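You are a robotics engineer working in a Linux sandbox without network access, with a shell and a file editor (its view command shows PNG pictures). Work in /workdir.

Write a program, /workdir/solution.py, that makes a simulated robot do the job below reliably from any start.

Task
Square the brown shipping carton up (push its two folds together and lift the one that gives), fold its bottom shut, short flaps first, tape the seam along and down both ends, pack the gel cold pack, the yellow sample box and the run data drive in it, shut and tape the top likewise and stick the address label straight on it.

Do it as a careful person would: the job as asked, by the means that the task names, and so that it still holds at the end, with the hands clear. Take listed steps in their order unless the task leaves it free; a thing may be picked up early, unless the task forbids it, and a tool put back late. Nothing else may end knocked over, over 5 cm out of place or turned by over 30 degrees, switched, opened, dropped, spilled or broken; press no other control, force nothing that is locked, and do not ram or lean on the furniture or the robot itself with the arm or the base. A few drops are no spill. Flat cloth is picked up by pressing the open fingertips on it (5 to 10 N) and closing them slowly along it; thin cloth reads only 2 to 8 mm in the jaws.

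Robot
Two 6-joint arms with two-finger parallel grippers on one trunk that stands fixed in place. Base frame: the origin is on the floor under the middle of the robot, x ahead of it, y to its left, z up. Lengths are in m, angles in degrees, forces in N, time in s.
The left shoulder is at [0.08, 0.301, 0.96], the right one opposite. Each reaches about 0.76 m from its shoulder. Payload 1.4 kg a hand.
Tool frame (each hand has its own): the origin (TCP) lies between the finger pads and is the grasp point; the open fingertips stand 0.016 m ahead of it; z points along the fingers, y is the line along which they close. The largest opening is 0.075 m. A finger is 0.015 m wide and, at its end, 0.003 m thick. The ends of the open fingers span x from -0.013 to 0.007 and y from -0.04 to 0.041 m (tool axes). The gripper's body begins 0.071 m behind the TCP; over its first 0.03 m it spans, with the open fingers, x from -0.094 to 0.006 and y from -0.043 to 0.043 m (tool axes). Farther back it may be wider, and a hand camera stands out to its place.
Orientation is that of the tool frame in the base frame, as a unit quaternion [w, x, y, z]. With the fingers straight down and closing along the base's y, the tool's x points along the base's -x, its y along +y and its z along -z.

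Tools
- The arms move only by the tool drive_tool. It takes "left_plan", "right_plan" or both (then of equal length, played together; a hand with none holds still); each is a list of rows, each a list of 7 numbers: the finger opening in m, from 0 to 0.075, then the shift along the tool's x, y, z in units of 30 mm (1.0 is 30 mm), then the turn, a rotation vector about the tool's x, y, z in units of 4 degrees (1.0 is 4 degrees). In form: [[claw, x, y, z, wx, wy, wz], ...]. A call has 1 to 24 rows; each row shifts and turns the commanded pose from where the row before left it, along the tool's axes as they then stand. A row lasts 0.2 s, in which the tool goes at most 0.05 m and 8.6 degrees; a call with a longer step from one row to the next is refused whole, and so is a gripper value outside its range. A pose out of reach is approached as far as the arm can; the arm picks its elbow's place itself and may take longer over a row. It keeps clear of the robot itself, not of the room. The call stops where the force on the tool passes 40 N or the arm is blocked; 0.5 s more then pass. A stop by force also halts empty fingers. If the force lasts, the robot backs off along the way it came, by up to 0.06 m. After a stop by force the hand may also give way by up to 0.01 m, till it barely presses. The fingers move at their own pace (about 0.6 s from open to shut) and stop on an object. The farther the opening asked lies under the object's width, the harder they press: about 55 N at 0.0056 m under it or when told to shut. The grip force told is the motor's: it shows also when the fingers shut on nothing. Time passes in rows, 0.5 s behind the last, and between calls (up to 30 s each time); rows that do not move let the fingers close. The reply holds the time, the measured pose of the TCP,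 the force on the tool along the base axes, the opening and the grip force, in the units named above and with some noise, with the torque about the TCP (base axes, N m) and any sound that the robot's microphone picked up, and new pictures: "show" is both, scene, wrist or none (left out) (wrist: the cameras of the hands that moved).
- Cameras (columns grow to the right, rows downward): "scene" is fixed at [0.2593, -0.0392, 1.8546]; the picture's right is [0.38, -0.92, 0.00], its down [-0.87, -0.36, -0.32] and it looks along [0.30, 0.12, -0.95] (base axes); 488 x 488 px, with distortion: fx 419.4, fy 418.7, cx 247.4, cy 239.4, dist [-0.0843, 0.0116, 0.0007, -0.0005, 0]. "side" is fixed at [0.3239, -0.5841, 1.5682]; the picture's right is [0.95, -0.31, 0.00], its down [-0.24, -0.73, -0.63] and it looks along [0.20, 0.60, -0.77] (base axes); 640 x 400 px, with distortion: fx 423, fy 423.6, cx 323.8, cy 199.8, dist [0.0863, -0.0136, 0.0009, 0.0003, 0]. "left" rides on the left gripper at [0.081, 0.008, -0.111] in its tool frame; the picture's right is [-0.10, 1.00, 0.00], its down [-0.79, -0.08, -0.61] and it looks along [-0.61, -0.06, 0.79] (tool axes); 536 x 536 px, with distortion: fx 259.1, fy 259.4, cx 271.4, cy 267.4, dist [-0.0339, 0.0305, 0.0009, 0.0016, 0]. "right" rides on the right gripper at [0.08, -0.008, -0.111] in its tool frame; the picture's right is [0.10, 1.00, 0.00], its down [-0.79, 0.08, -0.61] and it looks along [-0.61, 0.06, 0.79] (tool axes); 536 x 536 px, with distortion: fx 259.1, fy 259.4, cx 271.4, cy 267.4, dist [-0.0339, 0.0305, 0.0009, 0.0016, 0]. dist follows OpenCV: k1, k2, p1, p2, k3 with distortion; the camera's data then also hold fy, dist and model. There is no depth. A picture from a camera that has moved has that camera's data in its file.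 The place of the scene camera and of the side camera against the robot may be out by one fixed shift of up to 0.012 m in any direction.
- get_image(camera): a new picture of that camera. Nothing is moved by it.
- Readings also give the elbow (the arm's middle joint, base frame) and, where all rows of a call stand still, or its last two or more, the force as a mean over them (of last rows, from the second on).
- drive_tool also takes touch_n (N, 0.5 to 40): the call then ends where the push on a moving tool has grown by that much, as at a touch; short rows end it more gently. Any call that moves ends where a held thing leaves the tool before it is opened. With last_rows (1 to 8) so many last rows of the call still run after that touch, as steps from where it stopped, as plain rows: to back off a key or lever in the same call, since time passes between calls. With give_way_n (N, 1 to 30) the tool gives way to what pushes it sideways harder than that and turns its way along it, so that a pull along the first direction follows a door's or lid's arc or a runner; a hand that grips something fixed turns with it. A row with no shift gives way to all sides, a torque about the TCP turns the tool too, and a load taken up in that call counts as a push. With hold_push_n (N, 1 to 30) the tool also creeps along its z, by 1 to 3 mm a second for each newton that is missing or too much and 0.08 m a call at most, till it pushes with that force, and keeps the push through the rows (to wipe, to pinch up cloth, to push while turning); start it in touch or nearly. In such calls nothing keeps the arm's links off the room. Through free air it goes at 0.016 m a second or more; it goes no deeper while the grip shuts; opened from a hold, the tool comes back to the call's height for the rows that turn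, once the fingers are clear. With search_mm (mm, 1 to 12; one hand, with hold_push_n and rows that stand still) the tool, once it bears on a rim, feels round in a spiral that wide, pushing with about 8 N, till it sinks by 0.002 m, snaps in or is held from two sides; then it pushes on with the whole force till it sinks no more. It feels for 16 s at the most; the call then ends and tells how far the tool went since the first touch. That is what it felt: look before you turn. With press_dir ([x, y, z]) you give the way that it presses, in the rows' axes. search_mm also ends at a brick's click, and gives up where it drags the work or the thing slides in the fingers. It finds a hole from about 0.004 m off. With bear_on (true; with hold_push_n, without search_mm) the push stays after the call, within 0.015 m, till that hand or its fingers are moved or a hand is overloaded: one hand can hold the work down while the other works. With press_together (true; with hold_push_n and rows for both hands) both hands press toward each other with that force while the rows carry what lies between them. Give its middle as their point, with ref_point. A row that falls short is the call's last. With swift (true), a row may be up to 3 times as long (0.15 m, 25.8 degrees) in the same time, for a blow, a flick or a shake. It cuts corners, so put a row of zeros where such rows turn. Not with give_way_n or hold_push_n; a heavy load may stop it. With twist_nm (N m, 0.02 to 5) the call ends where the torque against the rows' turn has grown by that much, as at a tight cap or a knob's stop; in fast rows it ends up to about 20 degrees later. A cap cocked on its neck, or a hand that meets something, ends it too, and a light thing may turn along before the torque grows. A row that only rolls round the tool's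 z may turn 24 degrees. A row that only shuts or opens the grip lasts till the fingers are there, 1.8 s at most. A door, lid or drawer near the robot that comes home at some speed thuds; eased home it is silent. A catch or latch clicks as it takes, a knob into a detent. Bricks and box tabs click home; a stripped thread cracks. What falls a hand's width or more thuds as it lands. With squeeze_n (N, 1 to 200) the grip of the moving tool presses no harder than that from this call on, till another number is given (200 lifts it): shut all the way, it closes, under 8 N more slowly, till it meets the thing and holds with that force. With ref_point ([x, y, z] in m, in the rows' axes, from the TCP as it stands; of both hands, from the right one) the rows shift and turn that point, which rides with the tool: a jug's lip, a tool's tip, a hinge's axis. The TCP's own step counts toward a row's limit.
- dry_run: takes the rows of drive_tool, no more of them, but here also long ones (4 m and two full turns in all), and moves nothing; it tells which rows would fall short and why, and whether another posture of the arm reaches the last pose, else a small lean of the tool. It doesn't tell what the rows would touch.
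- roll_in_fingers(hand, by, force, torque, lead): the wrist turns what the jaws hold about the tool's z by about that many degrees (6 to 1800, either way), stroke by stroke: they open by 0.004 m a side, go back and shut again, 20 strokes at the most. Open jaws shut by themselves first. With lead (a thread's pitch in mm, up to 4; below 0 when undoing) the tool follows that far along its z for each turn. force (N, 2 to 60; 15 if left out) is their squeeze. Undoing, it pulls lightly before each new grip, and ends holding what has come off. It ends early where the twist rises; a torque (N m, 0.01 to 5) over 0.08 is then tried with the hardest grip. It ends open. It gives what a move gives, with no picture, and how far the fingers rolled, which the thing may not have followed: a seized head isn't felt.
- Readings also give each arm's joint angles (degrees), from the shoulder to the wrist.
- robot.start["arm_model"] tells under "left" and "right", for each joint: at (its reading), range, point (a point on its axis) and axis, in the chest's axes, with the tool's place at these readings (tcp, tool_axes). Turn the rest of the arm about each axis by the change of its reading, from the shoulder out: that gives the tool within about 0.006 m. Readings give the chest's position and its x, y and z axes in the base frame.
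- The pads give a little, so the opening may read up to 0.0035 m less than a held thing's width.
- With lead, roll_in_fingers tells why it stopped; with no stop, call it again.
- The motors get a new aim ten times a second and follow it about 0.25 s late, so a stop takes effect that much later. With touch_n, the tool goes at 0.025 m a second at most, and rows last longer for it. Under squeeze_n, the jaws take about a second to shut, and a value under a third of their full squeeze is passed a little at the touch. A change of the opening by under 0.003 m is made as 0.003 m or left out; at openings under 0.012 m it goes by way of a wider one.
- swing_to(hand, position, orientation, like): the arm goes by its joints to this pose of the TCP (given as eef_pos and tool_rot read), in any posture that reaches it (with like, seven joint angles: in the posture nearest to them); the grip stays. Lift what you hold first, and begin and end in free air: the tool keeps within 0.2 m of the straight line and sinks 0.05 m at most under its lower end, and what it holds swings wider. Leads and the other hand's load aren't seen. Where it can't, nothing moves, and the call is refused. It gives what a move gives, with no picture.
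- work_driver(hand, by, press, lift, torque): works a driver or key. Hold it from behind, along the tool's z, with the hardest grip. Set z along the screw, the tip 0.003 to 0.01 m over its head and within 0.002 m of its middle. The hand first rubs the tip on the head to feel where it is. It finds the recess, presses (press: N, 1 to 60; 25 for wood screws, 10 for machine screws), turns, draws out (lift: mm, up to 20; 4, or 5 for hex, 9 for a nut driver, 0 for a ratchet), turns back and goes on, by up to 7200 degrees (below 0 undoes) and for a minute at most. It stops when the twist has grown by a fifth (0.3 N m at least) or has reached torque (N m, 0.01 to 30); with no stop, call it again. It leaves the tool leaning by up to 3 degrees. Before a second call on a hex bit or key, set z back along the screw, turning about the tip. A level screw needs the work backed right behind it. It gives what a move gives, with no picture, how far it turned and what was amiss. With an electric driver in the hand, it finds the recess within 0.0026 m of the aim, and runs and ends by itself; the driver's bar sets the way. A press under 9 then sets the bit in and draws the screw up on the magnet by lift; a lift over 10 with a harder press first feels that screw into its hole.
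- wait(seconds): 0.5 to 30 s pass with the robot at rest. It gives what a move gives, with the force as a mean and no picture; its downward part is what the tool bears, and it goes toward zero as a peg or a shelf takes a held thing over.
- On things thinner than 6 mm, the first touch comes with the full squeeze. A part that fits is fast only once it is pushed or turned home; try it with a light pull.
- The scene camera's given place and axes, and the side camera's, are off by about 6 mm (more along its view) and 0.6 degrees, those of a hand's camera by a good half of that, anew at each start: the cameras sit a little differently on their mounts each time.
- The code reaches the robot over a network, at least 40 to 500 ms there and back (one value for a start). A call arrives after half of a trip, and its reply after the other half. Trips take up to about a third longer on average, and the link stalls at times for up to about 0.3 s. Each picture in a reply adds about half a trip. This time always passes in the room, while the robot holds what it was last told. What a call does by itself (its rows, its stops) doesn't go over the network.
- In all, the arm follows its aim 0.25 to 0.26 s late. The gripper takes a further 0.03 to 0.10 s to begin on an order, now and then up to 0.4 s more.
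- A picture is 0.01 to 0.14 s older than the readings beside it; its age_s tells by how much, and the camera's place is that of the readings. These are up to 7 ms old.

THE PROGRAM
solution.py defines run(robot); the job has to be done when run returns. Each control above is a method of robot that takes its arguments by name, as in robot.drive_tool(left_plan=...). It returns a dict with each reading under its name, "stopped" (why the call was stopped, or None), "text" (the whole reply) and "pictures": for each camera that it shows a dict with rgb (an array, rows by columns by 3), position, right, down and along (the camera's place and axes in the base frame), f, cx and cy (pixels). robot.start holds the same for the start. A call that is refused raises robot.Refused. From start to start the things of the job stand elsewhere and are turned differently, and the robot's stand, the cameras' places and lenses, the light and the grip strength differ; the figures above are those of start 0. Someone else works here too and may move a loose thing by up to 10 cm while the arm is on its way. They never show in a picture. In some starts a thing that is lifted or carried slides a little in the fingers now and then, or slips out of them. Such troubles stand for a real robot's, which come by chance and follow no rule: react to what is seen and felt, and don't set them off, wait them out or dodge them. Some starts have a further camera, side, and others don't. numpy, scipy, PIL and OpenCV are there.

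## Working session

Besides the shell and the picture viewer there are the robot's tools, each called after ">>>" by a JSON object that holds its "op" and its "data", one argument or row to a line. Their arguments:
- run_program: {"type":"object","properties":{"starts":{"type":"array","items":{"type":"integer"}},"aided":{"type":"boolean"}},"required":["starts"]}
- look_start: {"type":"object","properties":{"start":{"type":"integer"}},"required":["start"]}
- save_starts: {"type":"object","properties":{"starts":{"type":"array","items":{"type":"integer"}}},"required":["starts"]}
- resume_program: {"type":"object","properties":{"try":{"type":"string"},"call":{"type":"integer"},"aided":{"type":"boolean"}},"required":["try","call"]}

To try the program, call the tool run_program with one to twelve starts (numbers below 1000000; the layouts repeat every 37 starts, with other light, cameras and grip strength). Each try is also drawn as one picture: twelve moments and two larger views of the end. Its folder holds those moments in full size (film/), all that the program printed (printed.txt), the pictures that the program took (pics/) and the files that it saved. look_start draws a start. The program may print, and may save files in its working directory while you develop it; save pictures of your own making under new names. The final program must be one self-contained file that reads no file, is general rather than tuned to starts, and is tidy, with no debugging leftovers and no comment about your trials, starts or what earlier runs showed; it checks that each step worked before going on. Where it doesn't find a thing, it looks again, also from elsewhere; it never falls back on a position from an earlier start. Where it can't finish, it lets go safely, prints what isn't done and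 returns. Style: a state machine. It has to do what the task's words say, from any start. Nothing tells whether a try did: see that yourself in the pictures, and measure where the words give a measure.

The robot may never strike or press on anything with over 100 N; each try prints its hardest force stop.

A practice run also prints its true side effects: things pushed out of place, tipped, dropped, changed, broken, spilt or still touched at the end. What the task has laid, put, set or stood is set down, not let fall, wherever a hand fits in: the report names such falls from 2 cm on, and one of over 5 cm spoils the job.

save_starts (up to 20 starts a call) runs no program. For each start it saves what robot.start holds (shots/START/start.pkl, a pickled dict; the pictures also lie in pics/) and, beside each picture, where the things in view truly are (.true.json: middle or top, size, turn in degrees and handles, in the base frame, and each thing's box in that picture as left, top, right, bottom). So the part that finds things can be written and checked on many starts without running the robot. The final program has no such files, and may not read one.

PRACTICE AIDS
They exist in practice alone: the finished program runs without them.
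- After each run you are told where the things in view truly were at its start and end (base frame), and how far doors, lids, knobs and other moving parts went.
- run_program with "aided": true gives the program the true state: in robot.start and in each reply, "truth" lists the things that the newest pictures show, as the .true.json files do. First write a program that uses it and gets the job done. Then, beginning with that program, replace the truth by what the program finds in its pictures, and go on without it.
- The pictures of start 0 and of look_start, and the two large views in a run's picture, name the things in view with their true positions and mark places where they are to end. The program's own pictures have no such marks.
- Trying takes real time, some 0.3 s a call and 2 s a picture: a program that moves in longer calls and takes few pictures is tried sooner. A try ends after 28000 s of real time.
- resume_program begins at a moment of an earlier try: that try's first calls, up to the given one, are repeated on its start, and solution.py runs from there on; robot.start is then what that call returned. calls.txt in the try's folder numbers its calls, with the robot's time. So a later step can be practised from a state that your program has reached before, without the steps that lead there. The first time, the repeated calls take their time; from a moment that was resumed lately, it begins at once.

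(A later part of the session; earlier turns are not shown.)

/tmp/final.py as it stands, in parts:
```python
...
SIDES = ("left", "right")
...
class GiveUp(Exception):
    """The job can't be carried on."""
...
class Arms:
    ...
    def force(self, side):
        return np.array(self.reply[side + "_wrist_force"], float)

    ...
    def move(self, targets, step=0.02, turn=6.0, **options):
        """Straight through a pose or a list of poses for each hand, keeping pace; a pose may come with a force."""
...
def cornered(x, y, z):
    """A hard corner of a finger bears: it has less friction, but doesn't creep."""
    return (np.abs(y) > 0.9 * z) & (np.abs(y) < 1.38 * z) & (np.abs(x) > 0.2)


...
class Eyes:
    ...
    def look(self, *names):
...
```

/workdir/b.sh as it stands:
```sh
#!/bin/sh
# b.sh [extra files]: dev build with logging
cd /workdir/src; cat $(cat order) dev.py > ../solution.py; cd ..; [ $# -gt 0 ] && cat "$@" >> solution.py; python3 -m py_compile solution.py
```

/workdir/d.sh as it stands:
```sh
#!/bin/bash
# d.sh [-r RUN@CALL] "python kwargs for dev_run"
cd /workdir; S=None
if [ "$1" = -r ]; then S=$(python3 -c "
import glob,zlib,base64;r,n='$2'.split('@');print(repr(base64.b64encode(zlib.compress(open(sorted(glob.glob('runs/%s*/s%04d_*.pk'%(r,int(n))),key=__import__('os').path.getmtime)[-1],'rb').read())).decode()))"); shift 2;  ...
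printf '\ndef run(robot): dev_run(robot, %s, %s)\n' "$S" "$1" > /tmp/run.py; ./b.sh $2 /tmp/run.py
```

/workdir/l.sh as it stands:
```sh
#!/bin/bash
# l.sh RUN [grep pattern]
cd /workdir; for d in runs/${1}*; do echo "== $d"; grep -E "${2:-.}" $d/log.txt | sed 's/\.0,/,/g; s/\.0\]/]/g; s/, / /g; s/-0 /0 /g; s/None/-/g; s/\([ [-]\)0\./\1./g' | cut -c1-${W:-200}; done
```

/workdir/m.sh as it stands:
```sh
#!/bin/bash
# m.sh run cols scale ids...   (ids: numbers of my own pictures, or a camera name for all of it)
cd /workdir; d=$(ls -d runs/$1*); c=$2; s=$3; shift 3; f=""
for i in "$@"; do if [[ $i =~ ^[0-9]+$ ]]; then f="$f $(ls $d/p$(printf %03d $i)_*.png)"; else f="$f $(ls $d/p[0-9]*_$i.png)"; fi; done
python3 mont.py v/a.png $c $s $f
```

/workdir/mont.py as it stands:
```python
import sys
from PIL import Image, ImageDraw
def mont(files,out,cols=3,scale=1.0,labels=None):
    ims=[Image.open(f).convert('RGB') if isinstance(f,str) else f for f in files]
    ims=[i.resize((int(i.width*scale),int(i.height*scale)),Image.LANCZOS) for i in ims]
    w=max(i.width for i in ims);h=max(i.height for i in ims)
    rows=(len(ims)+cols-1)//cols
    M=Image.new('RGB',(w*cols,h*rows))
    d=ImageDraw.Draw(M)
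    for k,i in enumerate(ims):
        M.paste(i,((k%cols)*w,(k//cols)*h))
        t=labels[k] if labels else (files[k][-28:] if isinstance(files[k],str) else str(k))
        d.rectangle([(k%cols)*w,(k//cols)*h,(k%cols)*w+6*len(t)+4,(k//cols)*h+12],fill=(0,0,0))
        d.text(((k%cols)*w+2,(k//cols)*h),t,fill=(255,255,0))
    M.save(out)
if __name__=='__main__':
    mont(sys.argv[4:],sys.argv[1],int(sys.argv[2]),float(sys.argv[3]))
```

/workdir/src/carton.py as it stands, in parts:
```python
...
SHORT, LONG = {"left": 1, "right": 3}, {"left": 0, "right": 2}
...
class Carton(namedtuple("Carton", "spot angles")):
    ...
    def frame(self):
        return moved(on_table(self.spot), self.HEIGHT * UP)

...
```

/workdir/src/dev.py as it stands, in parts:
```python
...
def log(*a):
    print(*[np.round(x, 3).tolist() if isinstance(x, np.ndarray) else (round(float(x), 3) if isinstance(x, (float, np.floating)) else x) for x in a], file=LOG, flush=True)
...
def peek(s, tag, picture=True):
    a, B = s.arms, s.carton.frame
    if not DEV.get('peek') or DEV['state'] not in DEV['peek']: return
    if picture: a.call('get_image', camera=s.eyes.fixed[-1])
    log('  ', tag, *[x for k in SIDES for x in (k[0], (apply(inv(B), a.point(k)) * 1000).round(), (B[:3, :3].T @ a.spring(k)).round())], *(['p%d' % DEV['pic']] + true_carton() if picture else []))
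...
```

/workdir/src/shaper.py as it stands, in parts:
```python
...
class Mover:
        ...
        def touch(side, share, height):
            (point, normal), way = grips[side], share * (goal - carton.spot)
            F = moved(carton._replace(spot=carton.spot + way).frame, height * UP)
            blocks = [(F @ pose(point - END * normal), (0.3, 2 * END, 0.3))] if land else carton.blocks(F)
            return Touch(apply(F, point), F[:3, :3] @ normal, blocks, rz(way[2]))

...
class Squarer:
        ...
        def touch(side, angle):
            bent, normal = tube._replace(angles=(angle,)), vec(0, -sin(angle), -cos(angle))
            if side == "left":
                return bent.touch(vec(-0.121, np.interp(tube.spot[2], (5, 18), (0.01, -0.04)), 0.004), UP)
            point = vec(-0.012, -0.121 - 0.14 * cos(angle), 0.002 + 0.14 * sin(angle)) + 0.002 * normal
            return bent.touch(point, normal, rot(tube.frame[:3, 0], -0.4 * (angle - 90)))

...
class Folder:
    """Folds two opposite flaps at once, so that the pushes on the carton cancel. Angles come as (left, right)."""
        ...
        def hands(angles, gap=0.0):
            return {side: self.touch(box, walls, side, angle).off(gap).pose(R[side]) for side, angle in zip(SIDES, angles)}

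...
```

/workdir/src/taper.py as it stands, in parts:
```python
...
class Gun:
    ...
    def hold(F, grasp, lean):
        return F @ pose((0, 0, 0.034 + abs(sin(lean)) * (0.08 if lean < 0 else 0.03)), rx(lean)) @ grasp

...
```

```bash
cd /workdir && W=220 ./l.sh 088 | head -30; W=220 ./l.sh 087_start153 | grep -B32 "glance carton p195"; cat src/packer.py | sed -n 1,150p
```

```text
== runs/088_start158
STATE short_flaps #122 sim 260 real 0 cpu 1
station [.43 -.04 10] 1.03
rating fold the flaps 1.969
glance carton p57 .918 .917
   lock l [-4 79 84] [0 0 -0] r [-5 -74 85] [0 1 1] p58 in [.417 -.035 .921 11] tilt 90 wall 38 b [2 2 -1 -1] t [0 0 1 0]
   [53 55] l [1 75 86] [0 0 1] r [3 -72 86] [0 1 -1] p59 in [.384 .025 .921 57] tilt 90 wall 35 b [2 2 -1 -1]
   [67 62] l [1 67 76] [0 -1 -1] r [10 -67 79] [0 1 -2] p60 in [.388 .038 .921 56] tilt 90 wall 28 b [2 2 -1 -1] t [0 0 -1 0]
   [74 72] l [1 66 68] [0 -1 -1] r [10 -66 70] [0 1 -3] p61 in [.39 .048 .921 54] tilt 90 wall 24 b [2 3 -1 -1] t [0 0 -1 -]
   [87 83] l [1 69 55] [0 -1 -1] r [8 -70 58] [0 1 -4]
   [92 86] l [2 71 51] [1 -2 -4] r [14 -72 56] [0 1 -7]
   [93 87] l [2 73 50] [1 -4 -10] r [13 -72 55] [1 1 -12]
   [119 91] l [-5 77 25] [0 -1 -8] r [12 -68 51] [1 1 -16]
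   [120 91] l [-7 78 26] [1 -2 -10] r [10 -71 52] [0 -1 -17]
   [120 90] l [-9 77 26] [1 -3 -13] r [11 -71 52] [0 0 -17]
   [120 90] l [-11 76 26] [1 -3 -17] r [11 -70 53] [0 0 -17]
   [120 90] l [-13 75 25] [1 -3 -19] r [13 -69 52] [0 0 -17]
   [120 90] l [-13 75 25] [1 -2 -19] r [13 -68 52] [0 0 -17]
   [120 90] l [-13 75 25] [1 -2 -19] r [13 -68 52] [0 0 -17]
   [121 90] l [-13 75 24] [1 -2 -19] r [13 -68 53] [0 0 -17]
   [121 90] l [-13 74 25] [1 -2 -18] r [14 -67 52] [0 0 -16]
   [120 90] l [-13 73 25] [1 -2 -18] r [14 -67 53] [-1 0 -16]
   [121 90] l [-13 74 24] [1 -2 -18] r [14 -67 53] [-1 0 -16]
   [120 90] l [-13 73 25] [1 -2 -18] r [14 -67 53] [-1 0 -16]
   [120 90] l [-13 73 25] [1 -2 -18] r [14 -67 53] [-1 0 -16]
   [120 90] l [-13 73 25] [1 -2 -18] r [14 -67 53] [-1 0 -16]
   [120 90] l [-13 73 25] [1 -2 -18] r [14 -67 53] [-1 0 -16]
   [120 90] l [-13 73 25] [1 -2 -18] r [14 -67 53] [-1 0 -16]
   [120 90] l [-13 73 25] [1 -2 -18] r [14 -67 53] [-1 0 -16]
   folded l [-13 73 25] [1 -2 -18] r [14 -67 53] [-1 0 -16] p62 in [.393 .074 .92 55] tilt 90 wall 8 b [3 3 -3 -3] t [0 0 -8 -]
station [.44 .17 25] .89
rating fold the flaps .758
glance carton p167 .935 .934
reached [118.388 162.943]
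SEE p171 Upright [.445 .18 24.422] [1 67 2 94] .89 sk 3 | in [.44 .182 .748 24] tilt 90 wall 88 b [- 90 90 90] t [67 91 0 0]
STATE short_flaps #484 sim 827 real 1327 cpu 40
STATE shift_goods #484 sim 827 real 1327 cpu 40
station [.44 .17 25] .89
rating make room for a flap .64
glance carton p174 .902 .901
item run da p175 [33 28 -12] yaw -1 tilt 0 [.771 .789] tcp [31 18 13] [0 0 -4] 0 in [.44 .182 .748 24]
item run da p176 [36 2 -12] yaw -1 tilt 0 [.771 .789] tcp [34 -6 14] [1 -3 -5] 0 in [.44 .182 .748 24]
item gel co p177 [33 2 -33] yaw 0 tilt 0 [.747 .771] tcp [34 -6 14] [1 -3 -5] 0 in [.44 .182 .748 24]
in [.44 .182 .748 24] tilt 90 wall 88 b [- 90 90 90] t [67 90 0 0]
STATE short_flaps #496 sim 849 real 1355 cpu 40
STATE shift_goods #496 sim 849 real 1355 cpu 40
station [.44 .17 25] .89
rating make room for a flap .64
glance carton p180 .906 .904
item run da p181 [36 2 -12] yaw -1 tilt 0 [.771 .789] tcp [30 21 12] [0 0 -3] 0 in [.44 .182 .748 24]
item run da p182 [36 -19 -12] yaw -1 tilt 0 [.771 .789] tcp [31 2 14] [1 -1 -4] 0 in [.44 .182 .748 24]
item gel co p183 [33 2 -33] yaw 0 tilt 0 [.747 .771] tcp [31 2 14] [1 -1 -4] 4 in [.44 .182 .748 24]
in [.44 .182 .748 24] tilt 90 wall 88 b [- 90 90 90] t [67 90 0 0]
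STATE short_flaps #510 sim 866 real 1385 cpu 41
station [.44 .17 25] .89
rating fold the flaps .751
glance carton p187 .866 .872
reached [165.949 108.477]
SEE p191 Upright [.434 .209 23.505] [2 81 1 61] .87 sk 3 | in [.44 .182 .748 24] tilt 90 wall 88 b [90 90 90 90] t [76 91 0 0]
STATE long_flaps #538 sim 904 real 1454 cpu 42
station [.45 .08 72] .9
rating move the carton .576
glance carton p195 .831 .83


class Packer:
    """Packs with the left hand: the two flat things on each other at the far wall, the yellow box at the near one."""

    LOWER, UPPER, BESIDE = (0.034, -0.002), (0.034, 0.013), (-0.034, 0.004)
    FLOOR = 0.007 - Upright.HEIGHT
    OPEN_TIPS = np.array([(x, y, 0.016) for x in (-0.013, 0.007) for y in (-0.04, 0.04)])
    GRASPS = grid(range(-60, 61, 10), range(-10, 11, 5), (0, 180))
    ENTRIES = grid((90, -90), range(-15, 16, 5), range(-12, 13, 4), range(-30, 31, 15), (-15, 0, 15))

    def __init__(self, bench):
        self.bench, self.arms, self.room = bench, bench.arms, bench.room
        self.packed, self.jut = [], None
        self.entries = {up: np.array([rz(turn) @ rx(tilt + more_tilt * up ** 2) @ aim(0, pitch + more_pitch * up ** 2)
                                      for turn, pitch, tilt, more_pitch, more_tilt in self.ENTRIES]) for up in (1, 0.75, 0.5, 0.25, 0)}

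    def plan_pick(self, name):
        """Rating, the tool pose to grip a thing in, and the frame that the thing takes between the jaws."""
        F, (pitch, tilt, roll) = self.bench.places[name], self.GRASPS.T
        R = np.array([rx(t) @ aim(0, p, r) for p, t, r in self.GRASPS])
        height = BOARD + 0.004 + np.maximum(SIZES[name][2] - 0.002, -(self.OPEN_TIPS @ R.transpose(0, 2, 1))[..., 2].min(1))
        T = F @ poses(np.outer(height, UP), R)
        value = rate(self.room, "left", [T, pose(0.07 * UP) @ T], 0.075, touch=("table", "goods board"), skip=(name,))
        i = np.argmax(3 * np.minimum(value, 0.4) - np.abs(pitch) / 80 - np.abs(tilt) / 20 - np.abs(ik_rows("left", T)[0][:, 5]) / 2000)
        return value[i] - abs(tilt[i]) / 50, T[i], F @ pose(height[i] * UP, rx(tilt[i])) @ pose(-height[i] * UP)

    def plan_place(self, box, seat, height, upward=-UP):
        """Rating and the hand's way down to a height over a seat; upward is the held thing's top in the tool frame."""
        end, top = vec(*seat, self.FLOOR + height), vec(seat[0] / 2, seat[1], 0.2)
        stacks = [box.frame @ poses(end + (top - end) * up, R) for up, R in self.entries.items()]
        value = rate(self.room.empty_handed(), "left", stacks, 0.066, [box.blocks()] * 5, touch=("table",))
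        slant = np.degrees(np.arccos(np.clip(self.entries[0][:, 2] @ upward, -1, 1)))
        i = np.argmax(np.minimum(value, 0.5) - slant / 80 - np.abs(self.ENTRIES[:, 3:]).sum(1) / 500)
        return value[i], [stack[i] for stack in stacks]

    def plan_shift(self, box):
        """Rating, and the poses of the shut fingers on the upper thing at either end of the gap between the short flaps."""
        pitches = {"left": (0, -8, 8), "right": (20, 12, 22)}
        ends = both(lambda side: np.array([box.frame @ tip_at((0.032, 0.0145 + 0.01 * SIGN[side] - pitch / 1150, -0.004), aim(-90, pitch))
                                           for pitch in pitches[side]]))
        value = rate(self.room, "left", [pose(z * UP) @ T for T in ends.values() for z in (0, 0.15)], 0.0, skip=("carton",))
        return value.max(), both(lambda side: ends[side][value.argmax()])

    def rating(self, box):
        return min(3.5 * self.plan_place(box, self.LOWER, 0.026)[0], 3.5 * self.plan_place(box, self.BESIDE, 0.042)[0], 1.5 * self.plan_shift(box)[0])

    def contents(self):
        """What is in the carton, with anything that slipped out of the fingers over it."""
        for name in SIZES:
            place = inv(self.bench.carton.frame) @ self.bench.places[name]
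            if name not in self.packed and (np.abs(place[:2, 3]) < (0.06, 0.09)).all():
                self.packed.append(name)
                self.room.drop(name)
        return self.packed

    def see_upper(self):
        """From over the open carton, see how far the upper thing juts from the middle toward each end."""
        name, B = [name for name in self.packed if name != "yellow sample box"][-1], self.bench.carton.frame
        self.arms.go({"left": self.plan_place(self.bench.carton, self.UPPER, 0.044)[1][0]})
        F = find(self.bench.eyes.look("left"), labelled_block(name, 0.049 - SIZES[name][2], "card"),
                 spot(B @ pose((0.036, 0.008, 0), rz(90))), vec(0.015, 0.025, 10))
        along = 0.005 if F is None else (inv(B) @ F)[1, 3]
        log('upper', F is not None, along) #D
        self.jut = both(lambda side: SIZES[name][0] / 2 + SIGN[side] * along)

    def shift(self, side, jut):
        """Slide the upper thing away from one end: it is too long for both short flaps to be bent past it where it lies."""
        arms, (value, ends) = self.arms, self.plan_shift(self.bench.carton)
        needs(value, "make room for a flap")
        stroke = np.clip(self.jut[side] - jut + 0.004, 0.008, 0.023)
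        self.jut = both(lambda end: self.jut[end] + (-stroke if end == side else stroke))
        start, end = ends[side], blend(ends[side], ends[other_side(side)], stroke / 0.023)
        force = 1.5 * unit((end - start)[:3, 3]) - 3 * UP
        self.bench.stand_aside("right")
        arms.claw["left"] = 0.0
        self.bench.approach({"left": moved(start, 0.15 * UP)})
        arms.settle({"left": moved(start, 0.1 * UP)})
        arms.move({"left": [start, (start, -3 * UP)]}, 0.012)
        self.told('run data drive') #D
        arms.move({"left": [(start, force), (end, force)]}, 0.008)
        self.told('run data drive'); self.told('gel cold pack'); log(*true_carton()) #D
        arms.move({"left": [end, moved(end, 0.15 * UP)]})

    def fetch(self):
        """Take the next thing that is within reach; if none is, draw the nearest one closer."""
        name = max((name for name in SIZES if name not in self.packed), key=lambda name: min(self.plan_pick(name)[0], 0.2))
        self.bench.sight(name, "left")
        if self.plan_pick(name)[0] > 0.15:
            self.pick(name)
        else:
            self.drag(name)

    def drag(self, name):
        """Slide a thing that lies too far off toward the shoulder, under the fingertips."""
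        arms, room, F = self.arms, self.room.empty_handed(), self.bench.places[name]
        way, top = unit(vec(0.06, 0.3, TABLE) - F[:3, 3]), apply(F, (0, 0, BOARD + SIZES[name][2]))
        start, end = Touch(top + 0.008 * way, UP), Touch(top + 0.098 * way, UP)
        room.drop(name)
        R, value, _ = candidates(room, "left", [start.off(0.04), start, end], arms.at("left")[:3, :3], end_on)
        needs(value[0], "take the " + name)
        arms.claw["left"] = 0.0
        self.bench.approach({"left": start.off(0.04).pose(R[0])}, name)
        arms.settle({"left": start.off(0.02).pose(R[0])})
        arms.move({"left": [start.pose(R[0]), start.pressed(R[0], 5), *((touch.pose(R[0]), 3 * way - 5 * UP) for touch in (start, end)),
                            end.pose(R[0]), end.off(0.04).pose(R[0])]}, 0.009)
        self.bench.note(name, moved(F, 0.09 * way))

    def pick(self, name):
        arms, (_, T, F), (length, width, height) = self.arms, self.plan_pick(name), SIZES[name]
        arms.claw["left"] = 0.075
        self.bench.approach({"left": moved(T, 0.07 * UP)}, name)
        arms.settle({"left": moved(T, 0.045 * UP)})
        arms.settle({"left": T})
        arms.grip("left", 0.0, squeeze_n=12)
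        arms.hold(0.5)
        log('pick', name, _, (inv(F) @ T)[:3, 2], 'width', arms.width('left')) #D
        if abs(arms.width("left") - width) > 0.007:
            arms.grip("left", 0.075, squeeze_n=200)
            raise Again("the %s wasn't gripped" % name)
        middle = vec(0, 0, BOARD + height / 2)
        self.bench.take_up("left", name, inv(T) @ F, [(x * length, 0, middle[2], 0.03) for x in (-0.3, 0, 0.3)], 1.0, middle)
        arms.move({"left": moved(T, 0.07 * UP)}, 0.012)

    def place(self):
        arms, (name, held) = self.arms, self.bench.held["left"]
        under = sum(SIZES[other][2] for other in self.packed if "yellow sample box" not in (name, other))
        seat = self.BESIDE if name == "yellow sample box" else self.UPPER if under else self.LOWER
        value, path = self.plan_place(self.bench.carton, seat, under + inv(held)[2, 3] - BOARD, held[:3, 2])
        needs(value, "pack the carton")
        self.bench.approach({"left": path[0]})
        arms.settle({"left": path[0]})
        arms.move({"left": path[1:3]}, 0.015)
        arms.settle({"left": path[3]})
        arms.move({"left": [path[4], (path[4], -2 * UP)]}, 0.008)
        self.bench.peek('down'); self.told(name) #D
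        self.bench.let_go("left", 0.068)
        self.packed.append(name)
        arms.move({"left": path[3::-1]})
        self.told(name) #D

    def put_back(self):
        if "left" in self.bench.held:
            name, held = self.bench.held["left"]
            T = self.bench.places[name] @ inv(held)
            self.arms.go({"left": moved(T, 0.07 * UP)})
            self.arms.move({"left": T}, 0.012)
            self.bench.let_go("left", 0.075)
            self.arms.move({"left": moved(T, 0.07 * UP)})
```

```bash
cd /workdir && cat > src/x1.py <<'E'
def lock(self, hands):
    box = self.bench.carton
    log({s: hands((0,0))[s][:3,:3].T @ box.frame[:3,:3] for s in SIDES})
    for a, f in ((0,0),(3,1),(6,2),(10,3),(14,4),(20,4)):
        self.arms.move({side: (hands((a, a))[side], -f * self.touch(box, SHORT, side, a).normal) for side in SIDES}, 0.03, 8)
        self.bench.eyes.look(*SIDES); self.bench.peek((a, f)); log(self.arms.force('left'), self.arms.force('right'), {k: v.get('now') for k, v in DEV['T'].items() if 'now' in v})
    raise GiveUp('x')
Folder.lock = lock
E
./d.sh -r 087_start158@122 "stop=('long_flaps',), peek=('short_flaps',), again=2, most=1" src/x1.py
```

```text
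(no output)
```

>>> {"op": "resume_program", "data": {
  "try": "087_start158",
  "call": 122,
  "aided": true
}}

```text
start 158: the program ran to its end; ended at 292 s after 31 calls; force stops 0; side effects: parcel left bottom is still touched; parcel right bottom is still touched; picture: runs/089_start158/film.png
truly, at the start (base frame, m): brown shipping carton middle [0.51, 0.068, 0.742], turned -92.0 degrees; gel cold pack middle [0.471, 0.463, 0.757], turned 176.0 degrees; brown shipping carton inside top [0.466, 0.069, 0.828], turned -92.0 degrees; yellow sample box middle [0.454, 0.372, 0.765], turned 173.0 degrees; run data drive middle [0.438, 0.281, 0.754], turned 169.0 degrees; address label middle [0.503, -0.495, 0.821], turned -87.0 degrees; brown shipping carton back bottom flap middle [0.412, -0.099, 0.752], turned to 0.0 degrees (shut 90.0, open 0.0); brown shipping carton left bottom flap middle [0.421, 0.106, 0.749], turned to 0.0 degrees (shut 90.0, open 0.0); brown shipping carton right bottom flap middle [0.415, -0.134, 0.745], turned to -0.0 degrees (shut 90.0, open 0.0); brown shipping carton front bottom flap middle [0.417, 0.071, 0.742], turned to 0.0 degrees (shut 90.0, open 0.0); outgoing goods board middle [0.454, 0.372, 0.742], turned 170.0 degrees; brown shipping carton left wall middle [0.511, 0.103, 0.749], turned to 2.0 degrees (shut 90.0, open 0.0); brown shipping carton back wall middle [0.506, -0.102, 0.752], turned to 178.0 degrees (shut 90.0, open 0.0); brown shipping carton right wall middle [0.505, -0.137, 0.745], turned to 2.0 degrees (shut 90.0, open 0.0); brown shipping carton left top flap middle [0.601, 0.101, 0.749], turned to 0.0 degrees (shut 90.0, open 0.0); brown shipping carton back top flap middle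 [0.599, -0.104, 0.752], turned to 0.0 degrees (shut 90.0, open 0.0)
truly, at the end (base frame, m): brown shipping carton middle [0.327, -0.051, 0.876], turned -49.0 degrees; gel cold pack middle [0.471, 0.463, 0.757], turned 176.0 degrees; brown shipping carton inside top [0.393, 0.006, 0.921], turned -49.0 degrees; yellow sample box middle [0.454, 0.372, 0.765], turned 173.0 degrees; run data drive middle [0.438, 0.281, 0.754], turned 169.0 degrees; address label middle [0.503, -0.495, 0.821], turned -87.0 degrees; brown shipping carton right bottom flap middle [0.492, -0.133, 0.966], turned to 4.8 degrees (shut 90.0, open 0.0); brown shipping carton left bottom flap middle [0.336, 0.046, 0.966], turned to 4.9 degrees (shut 90.0, open 0.0); brown shipping carton right wall middle [0.492, -0.137, 0.876], turned to 53.2 degrees (shut 90.0, open 0.0); brown shipping carton left wall middle [0.335, 0.049, 0.876], turned to 53.2 degrees (shut 90.0, open 0.0); brown shipping carton front bottom flap middle [0.327, -0.051, 0.97], turned to -1.1 degrees (shut 90.0, open 0.0); brown shipping carton back bottom flap middle [0.5, -0.036, 0.97], turned to -1.0 degrees (shut 90.0, open 0.0); brown shipping carton back wall middle [0.5, -0.037, 0.876], turned to 126.8 degrees (shut 90.0, open 0.0); brown shipping carton right top flap middle [0.492, -0.137, 0.787], turned to -0.0 degrees (shut 90.0, open 0.0); brown shipping carton left top flap middle [0.335, 0.049, 0.787], turned to 0.0 degrees (shut 90.0, open 0.0); brown shipping carton back top flap middle [0.5, -0.037, 0.783], turned to -0.0 degrees (shut 90.0, open 0.0)
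truly, parts that move: brown shipping carton back bottom flap turns from 90 (shut) to 0 (open) degrees: 0 at the start, -1 to 0.8 on the way, -1 at the end; brown shipping carton left bottom flap turns from 90 (shut) to 0 (open) degrees: 0 at the start, 0 to 10.7 on the way, 4.9 at the end; brown shipping carton right bottom flap turns from 90 (shut) to 0 (open) degrees: -0 at the start, -0 to 11 on the way, 4.8 at the end; brown shipping carton front bottom flap turns from 90 (shut) to 0 (open) degrees: 0 at the start, -1.1 to 0.2 on the way, -1.1 at the end; brown shipping carton left wall turns from 90 (shut) to 0 (open) degrees: 2 at the start, 2 to 83.8 on the way, 53.2 at the end; brown shipping carton back wall turns from 90 (shut) to 0 (open) degrees: 178 at the start, 96.2 to 178 on the way, 126.8 at the end; brown shipping carton right wall turns from 90 (shut) to 0 (open) degrees: 2 at the start, 2 to 83.8 on the way, 53.2 at the end; brown shipping carton left top flap turns from 90 (shut) to 0 (open) degrees: 0 at the start, 0 to 0 on the way, 0 at the end
```

```bash
cd /workdir && W=420 ./l.sh 089 | head -24; ./m.sh 089 6 0.55 58 61 64 67 70 73 59 62 65 68 71 74 60 63 66 69 72 75
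```

```text
== runs/089_start158
STATE short_flaps #122 sim 260 real 0 cpu 1
station [.43 -.04 10] 1.03
rating fold the flaps 1.969
glance carton p57 .918 .917
{'left': array([[-.68692256  .0997932  -.71984631],
       [ .69072843  .39755594 -.60402277],
       [ .22590181 -.91213518 -.34202014]]) 'right': array([[-.46897399 -.34321528 -.81379768],
       [-.84282957  .44933838  .29619813],
       [ .2640108   .82480197 -.5       ]])}
   (0 0) l [-1 126 108] [0 -1 -1] r [-2 -129 106] [0 0 0] p60 in [.417 -.035 .921 11] tilt 90 wall 84 b [0 0 0 1] t [0 0 2 0]
[-2.4 .7 -.9] [2.9 -1.8 1.4] {'back bottom flap': .8 'right bottom flap': 0 'left bottom flap': .1 'front bottom flap': .2 'back wall': 96.2 'right wall': 83.8 'left wall': 83.8 'back top flap': 0 'right top flap': 0 'front top flap': 1.6 'left top flap': .0}
   (3 1) l [-2 122 109] [0 -1 -1] r [-3 -125 108] [0 1 -1] p63 in [.417 -.037 .921 11] tilt 90 wall 84 b [2 1 0 1] t [0 0 2 -]
[-4.4 2.2 -2.1] [3.5 -1.6 .8] {'back bottom flap': .7 'right bottom flap': 1.4 'left bottom flap': 1.7 'front bottom flap': .2 'back wall': 96.2 'right wall': 83.8 'left wall': 83.8 'back top flap': 0 'right top flap': 0 'front top flap': 1.6 'left top flap': .0}
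   (6 2) l [-1 118 110] [0 -2 -1] r [-5 -120 108] [1 2 -0] p66 in [.418 -.036 .921 11] tilt 90 wall 84 b [5 5 0 1] t [0 0 1 -]
[-3.7 2.4 -1] [1.8 -3.2 .8] {'back bottom flap': .7 'right bottom flap': 5.1 'left bottom flap': 4.7 'front bottom flap': .2 'back wall': 96.4 'right wall': 83.6 'left wall': 83.6 'back top flap': 0 'right top flap': 0 'front top flap': 1.2 'left top flap': .0}
   (10 3) l [1 114 111] [0 -4 -2] r [-4 -116 107] [0 3 -1] p69 in [.418 -.035 .921 12] tilt 90 wall 83 b [8 9 0 1] t [0 0 1 0]
[-3.9 2.7 -1.6] [4.9 -3.8 1.2] {'back bottom flap': .7 'right bottom flap': 8.9 'left bottom flap': 8.4 'front bottom flap': .2 'back wall': 96.9 'right wall': 83.1 'left wall': 83.1 'back top flap': 0 'right top flap': 0 'front top flap': 1.2 'left top flap': .0}
   (14 4) l [3 109 111] [0 -4 -2] r [-6 -109 105] [0 3 -1] p72 in [.401 -.005 .921 33] tilt 90 wall 61 b [5 5 -1 -1]
[-3 3.2 -1] [1.3 -2.7 -.5] {'back bottom flap': -.8 'right bottom flap': 5 'left bottom flap': 5.2 'front bottom flap': -.9 'back wall': 118.8 'right wall': 61.2 'left wall': 61.2 'back top flap': 0 'right top flap': 0 'front top flap': 1.2 'left top flap': .0}
   (20 4) l [0 98 110] [0 -2 -1] r [-7 -96 104] [0 1 0] p75 in [.393 .006 .921 41] tilt 90 wall 53 b [5 5 -1 -1]
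[-2.3 2.3 -1.3] [1.9 -1.3 -.2] {'back bottom flap': -1 'right bottom flap': 4.8 'left bottom flap': 4.9 'front bottom flap': -1.1 'back wall': 126.8 'right wall': 53.2 'left wall': 53.2 'back top flap': 0 'right top flap': 0 'front top flap': 1.2 'left top flap': .0}
!! END  in step
    return getattr(self state)()
```

View /workdir/v/a.png

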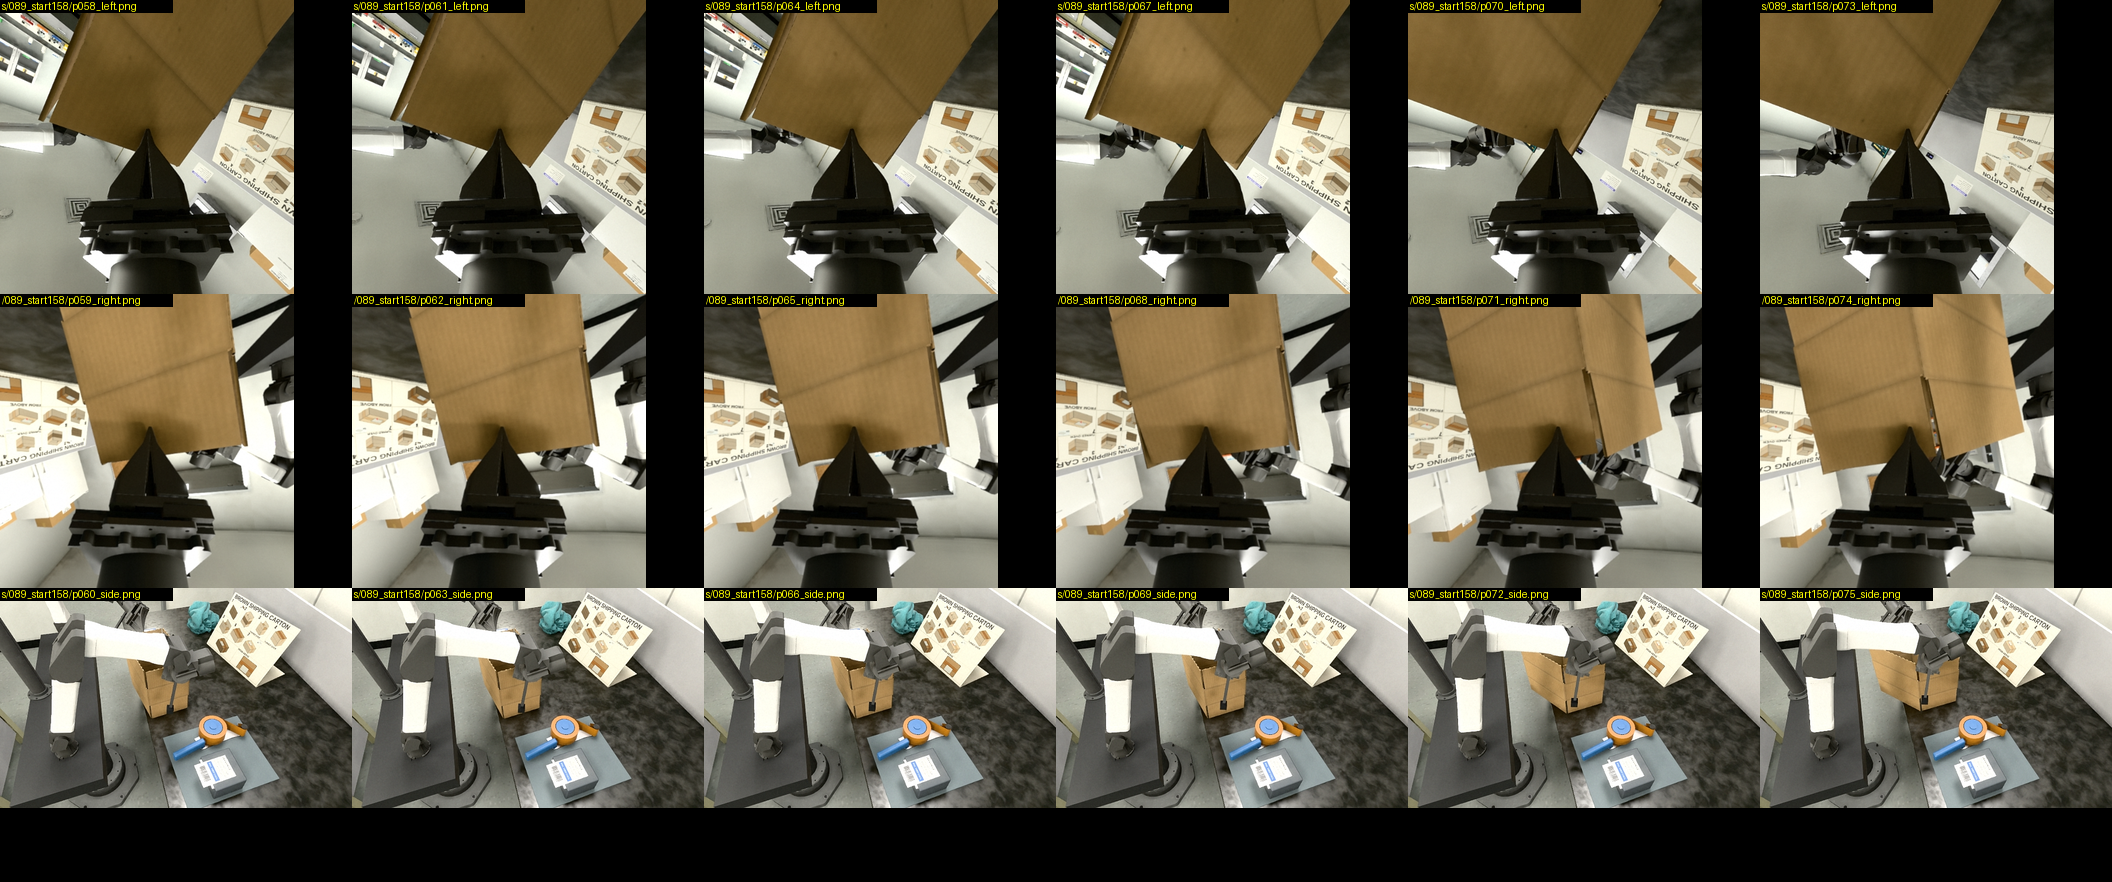

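```bash
cd /workdir && cat > src/x1.py <<'E'
def lock(self, hands):
    box = self.bench.carton
    log(*[hands((0,0))[s][:3,:3].T @ box.frame[:3,1] for s in SIDES])
    for a, f in ((0,0),(6,2),(10,3),(14,4),(20,4),(30,4)):
        self.arms.move({side: (hands((a, a))[side], -f * self.touch(box, SHORT, side, a).normal) for side in SIDES}, 0.03, 8)
        self.arms.hold(1); self.bench.peek((a, f))
    raise GiveUp('x')
Folder.lock = lock
_last = to_the_last
def to_the_last(x, y, z): return _last(x, y, z) & cornered(x[0], y[0], z[0])
E
./d.sh -r 087_start158@122 "stop=('long_flaps',), peek=('short_flaps',), again=2, most=1" src/x1.py
```

```text
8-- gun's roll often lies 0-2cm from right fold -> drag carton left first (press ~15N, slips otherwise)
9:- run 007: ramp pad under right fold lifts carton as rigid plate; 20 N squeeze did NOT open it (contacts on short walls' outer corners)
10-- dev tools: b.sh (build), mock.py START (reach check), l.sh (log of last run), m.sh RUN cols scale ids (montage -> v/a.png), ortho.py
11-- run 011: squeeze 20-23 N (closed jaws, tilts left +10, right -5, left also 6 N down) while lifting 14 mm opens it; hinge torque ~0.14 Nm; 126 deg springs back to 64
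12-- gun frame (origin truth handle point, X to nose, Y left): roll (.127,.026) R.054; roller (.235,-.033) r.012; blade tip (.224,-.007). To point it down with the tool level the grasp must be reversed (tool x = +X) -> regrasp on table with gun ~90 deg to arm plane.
--
--
52-- ctx12: 076 (resume) and 077 start49 (scratch) ran the whole job. Gun pivots +-6 deg in fingers -> Gun.measure (hub fit). Tape corridor +-15 mm. Standing open tube shears under a slow push -> Folder.lock (brisk stroke). Label doesn't stick until pressed -> lay, look, re-lay.
53:- ctx14: final.py builds the final solution.py; heel corners vs table (HEEL); pin 16 N; tape by log R/G; label looked at with jaws parted
```

>>> {"op": "resume_program", "data": {
  "try": "087_start158",
  "call": 122,
  "aided": true
}}

```text
start 158: the program ran to its end; ended at 296 s after 25 calls; force stops 0; side effects: parcel left bottom is still touched; parcel right bottom is still touched; picture: runs/090_start158/film.png
truly, at the start (base frame, m): brown shipping carton middle [0.51, 0.068, 0.742], turned -92.0 degrees; gel cold pack middle [0.471, 0.463, 0.757], turned 176.0 degrees; brown shipping carton inside top [0.466, 0.069, 0.828], turned -92.0 degrees; yellow sample box middle [0.454, 0.372, 0.765], turned 173.0 degrees; run data drive middle [0.438, 0.281, 0.754], turned 169.0 degrees; address label middle [0.503, -0.495, 0.821], turned -87.0 degrees; brown shipping carton back bottom flap middle [0.412, -0.099, 0.752], turned to 0.0 degrees (shut 90.0, open 0.0); brown shipping carton left bottom flap middle [0.421, 0.106, 0.749], turned to 0.0 degrees (shut 90.0, open 0.0); brown shipping carton right bottom flap middle [0.415, -0.134, 0.745], turned to -0.0 degrees (shut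 90.0, open 0.0); brown shipping carton front bottom flap middle [0.417, 0.071, 0.742], turned to 0.0 degrees (shut 90.0, open 0.0); outgoing goods board middle [0.454, 0.372, 0.742], turned 170.0 degrees; brown shipping carton left wall middle [0.511, 0.103, 0.749], turned to 2.0 degrees (shut 90.0, open 0.0); brown shipping carton back wall middle [0.506, -0.102, 0.752], turned to 178.0 degrees (shut 90.0, open 0.0); brown shipping carton right wall middle [0.505, -0.137, 0.745], turned to 2.0 degrees (shut 90.0, open 0.0); brown shipping carton left top flap middle [0.601, 0.101, 0.749], turned to 0.0 degrees (shut 90.0, open 0.0); brown shipping carton back top flap middle [0.599, -0.104, 0.752], turned to 0.0 degrees (shut 90.0, open 0.0)
truly, at the end (base frame, m): brown shipping carton middle [0.334, -0.051, 0.876], turned -78.0 degrees; gel cold pack middle [0.471, 0.463, 0.757], turned 176.0 degrees; yellow sample box middle [0.454, 0.372, 0.765], turned 173.0 degrees; run data drive middle [0.438, 0.281, 0.754], turned 169.0 degrees; address label middle [0.503, -0.495, 0.821], turned -87.0 degrees; brown shipping carton right bottom flap middle [0.445, -0.147, 0.963], turned to 22.7 degrees (shut 90.0, open 0.0); brown shipping carton left bottom flap middle [0.398, 0.058, 0.963], turned to 23.7 degrees (shut 90.0, open 0.0); brown shipping carton right wall middle [0.446, -0.164, 0.876], turned to 82.4 degrees (shut 90.0, open 0.0); brown shipping carton left wall middle [0.396, 0.075, 0.876], turned to 82.4 degrees (shut 90.0, open 0.0); brown shipping carton front bottom flap middle [0.334, -0.051, 0.97], turned to -0.9 degrees (shut 90.0, open 0.0); brown shipping carton back bottom flap middle [0.508, -0.037, 0.97], turned to -0.8 degrees (shut 90.0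, open 0.0); brown shipping carton back wall middle [0.508, -0.037, 0.876], turned to 97.6 degrees (shut 90.0, open 0.0); brown shipping carton right top flap middle [0.446, -0.164, 0.787], turned to -0.0 degrees (shut 90.0, open 0.0); brown shipping carton left top flap middle [0.396, 0.075, 0.787], turned to 0.0 degrees (shut 90.0, open 0.0); brown shipping carton back top flap middle [0.507, -0.037, 0.783], turned to 0.2 degrees (shut 90.0, open 0.0); brown shipping carton front top flap middle [0.334, -0.051, 0.783], turned to -0.0 degrees (shut 90.0, open 0.0)
truly, parts that move: brown shipping carton back bottom flap turns from 90 (shut) to 0 (open) degrees: 0 at the start, -0.8 to 0.8 on the way, -0.8 at the end; brown shipping carton left bottom flap turns from 90 (shut) to 0 (open) degrees: 0 at the start, 0 to 23.7 on the way, 23.7 at the end; brown shipping carton right bottom flap turns from 90 (shut) to 0 (open) degrees: -0 at the start, -0 to 22.7 on the way, 22.7 at the end; brown shipping carton front bottom flap turns from 90 (shut) to 0 (open) degrees: 0 at the start, -0.9 to 0.2 on the way, -0.9 at the end; brown shipping carton left wall turns from 90 (shut) to 0 (open) degrees: 2 at the start, 2 to 83.8 on the way, 82.4 at the end; brown shipping carton back wall turns from 90 (shut) to 0 (open) degrees: 178 at the start, 96.2 to 178 on the way, 97.6 at the end; brown shipping carton right wall turns from 90 (shut) to 0 (open) degrees: 2 at the start, 2 to 83.8 on the way, 82.4 at the end; brown shipping carton left top flap turns from 90 (shut) to 0 (open) degrees: 0 at the start, 0 to 0 on the way, 0 at the end
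```

```bash
cd /workdir && W=220 ./l.sh 090 | head -14
```

```text
== runs/090_start158
STATE short_flaps #122 sim 260 real 0 cpu 0
station [.46 .02 -10] .09
rating fold the flaps .148
glance carton p57 .898 .898
[-.304 .648 -.698] [.442 .66 .607]
   (0 0) l [6 128 114] [0 1 1] r [4 -130 113] [1 1 -1] p58 in [.417 -.035 .921 11] tilt 90 wall 84 b [0 0 0 1] t [0 0 2 0]
   (6 2) l [5 120 115] [0 -2 -1] r [2 -121 114] [1 2 -1] p59 in [.417 -.035 .921 11] tilt 90 wall 83 b [5 5 0 1] t [0 0 1 0]
   (10 3) l [4 115 114] [0 -3 -1] r [0 -115 112] [1 3 -1] p60 in [.417 -.035 .921 11] tilt 90 wall 83 b [10 9 0 1] t [0 0 1 0]
   (14 4) l [4 110 113] [0 -4 -1] r [0 -111 110] [1 4 -1] p61 in [.417 -.035 .921 11] tilt 90 wall 83 b [14 13 0 1] t [0 0 1 0]
   (20 4) l [7 107 111] [0 -5 -2] r [2 -109 109] [2 6 -3] p62 in [.417 -.035 .921 11] tilt 90 wall 83 b [17 15 0 0]
   (30 4) l [9 101 103] [0 -5 -3] r [3 -102 106] [2 6 -4] p63 in [.417 -.035 .921 11] tilt 90 wall 82 b [24 23 -1 -1]
!! END  in step
    return getattr(self state)()
```

```bash
cd /workdir && W=200 ./l.sh 087_start153 'item|upper|pick' | head -20; grep -n SIZES src/things.py | head -2; ./m.sh 087_start153 5 0.7 183 186 187 188 189 190 191 212 213 243; grep -n "^5[0-3][0-9]" runs/087_start153/calls.txt | cut -c1-150 | sed -n 10,40p
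```

```text
== runs/087_start153
pick gel cold pack .405 [0 0 -1] width .056
item gel co p139 [33 -4 -26] yaw -1 tilt 12 [.747 .785] tcp [34 -2 -19] [0 0 -2] 0 in [.44 .182 .748 24]
item gel co p140 [32 -3 -33] yaw 0 tilt 0 [.747 .771] tcp [17 -3 197] [0 0 1] 0 in [.44 .182 .748 24]
pick yellow sample box 1.0 [-.5 0 -.866] width .056
item yellow p150 [-36 11 -15] yaw -2 tilt 17 [.744 .811] tcp [-32 5 7] [0 -1 -7] 0 in [.44 .182 .748 24]
item yellow p151 [-35 13 -26] yaw -4 tilt 3 [.744 .789] tcp [-17 2 198] [0 0 0] 0 in [.44 .182 .748 24]
pick run data drive .458 [.766 0 -.643] width .054
item run da p161 [33 23 -7] yaw -1 tilt 11 [.771 .799] tcp [32 15 4] [1 0 -4] 0 in [.44 .182 .748 24]
item run da p162 [32 23 -12] yaw -1 tilt 0 [.771 .789] tcp [17 13 197] [0 0 1] 0 in [.44 .182 .748 24]
upper True .026
item run da p175 [33 28 -12] yaw -1 tilt 0 [.771 .789] tcp [31 18 13] [0 0 -4] 0 in [.44 .182 .748 24]
item run da p176 [36 2 -12] yaw -1 tilt 0 [.771 .789] tcp [34 -6 14] [1 -3 -5] 0 in [.44 .182 .748 24]
item gel co p177 [33 2 -33] yaw 0 tilt 0 [.747 .771] tcp [34 -6 14] [1 -3 -5] 0 in [.44 .182 .748 24]
item run da p181 [36 2 -12] yaw -1 tilt 0 [.771 .789] tcp [30 21 12] [0 0 -3] 0 in [.44 .182 .748 24]
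item run da p182 [36 -19 -12] yaw -1 tilt 0 [.771 .789] tcp [31 2 14] [1 -1 -4] 0 in [.44 .182 .748 24]
item gel co p183 [33 2 -33] yaw 0 tilt 0 [.747 .771] tcp [31 2 14] [1 -1 -4] 4 in [.44 .182 .748 24]
item run da p235 [44 -24 -12] yaw 0 tilt 0 [.771 .789] tcp [30 -9 12] [0 0 -3] 0 in [.438 .097 .748 46]
item run da p236 [44 11 -12] yaw 0 tilt 0 [.771 .789] tcp [31 23 13] [0 1 -4] 0 in [.438 .097 .748 46]
item gel co p237 [33 -8 -33] yaw 1 tilt 0 [.747 .771] tcp [31 23 13] [0 1 -4] 0 in [.438 .097 .748 46]
46:    colour, (length, width, top) = SHADES[name], SIZES[name] + foot * UP
85:SIZES = {"gel cold pack": vec(0.115, 0.056, 0.024), "yellow sample box": vec(0.085, 0.056, 0.04),
509:509 863.5 s get_image
510:510 866.5 s drive_tool
511:511 872.2 s drive_tool
512:512 872.5 s get_image
513:513 873.0 s get_image
514:514 873.5 s get_image
515:515 874.0 s get_image
516:516 875.3 s drive_tool
517:517 876.7 s drive_tool
518:518 877.9 s drive_tool
519:519 879.3 s drive_tool
520:520 880.5 s drive_tool
521:521 881.8 s drive_tool
522:522 883.1 s drive_tool
523:523 884.6 s drive_tool
524:524 886.0 s drive_tool
525:525 887.2 s drive_tool
526:526 888.3 s drive_tool
527:527 889.3 s drive_tool
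528:528 890.3 s drive_tool
529:529 891.4 s drive_tool
530:530 892.4 s drive_tool
531:531 893.5 s drive_tool
532:532 895.8 s wait
533:533 899.0 s drive_tool
534:534 904.3 s drive_tool
535:535 904.6 s get_image
536:536 905.1 s get_image
537:537 905.6 s get_image
538:538 906.1 s get_image
539:539 914.1 s drive_tool
```

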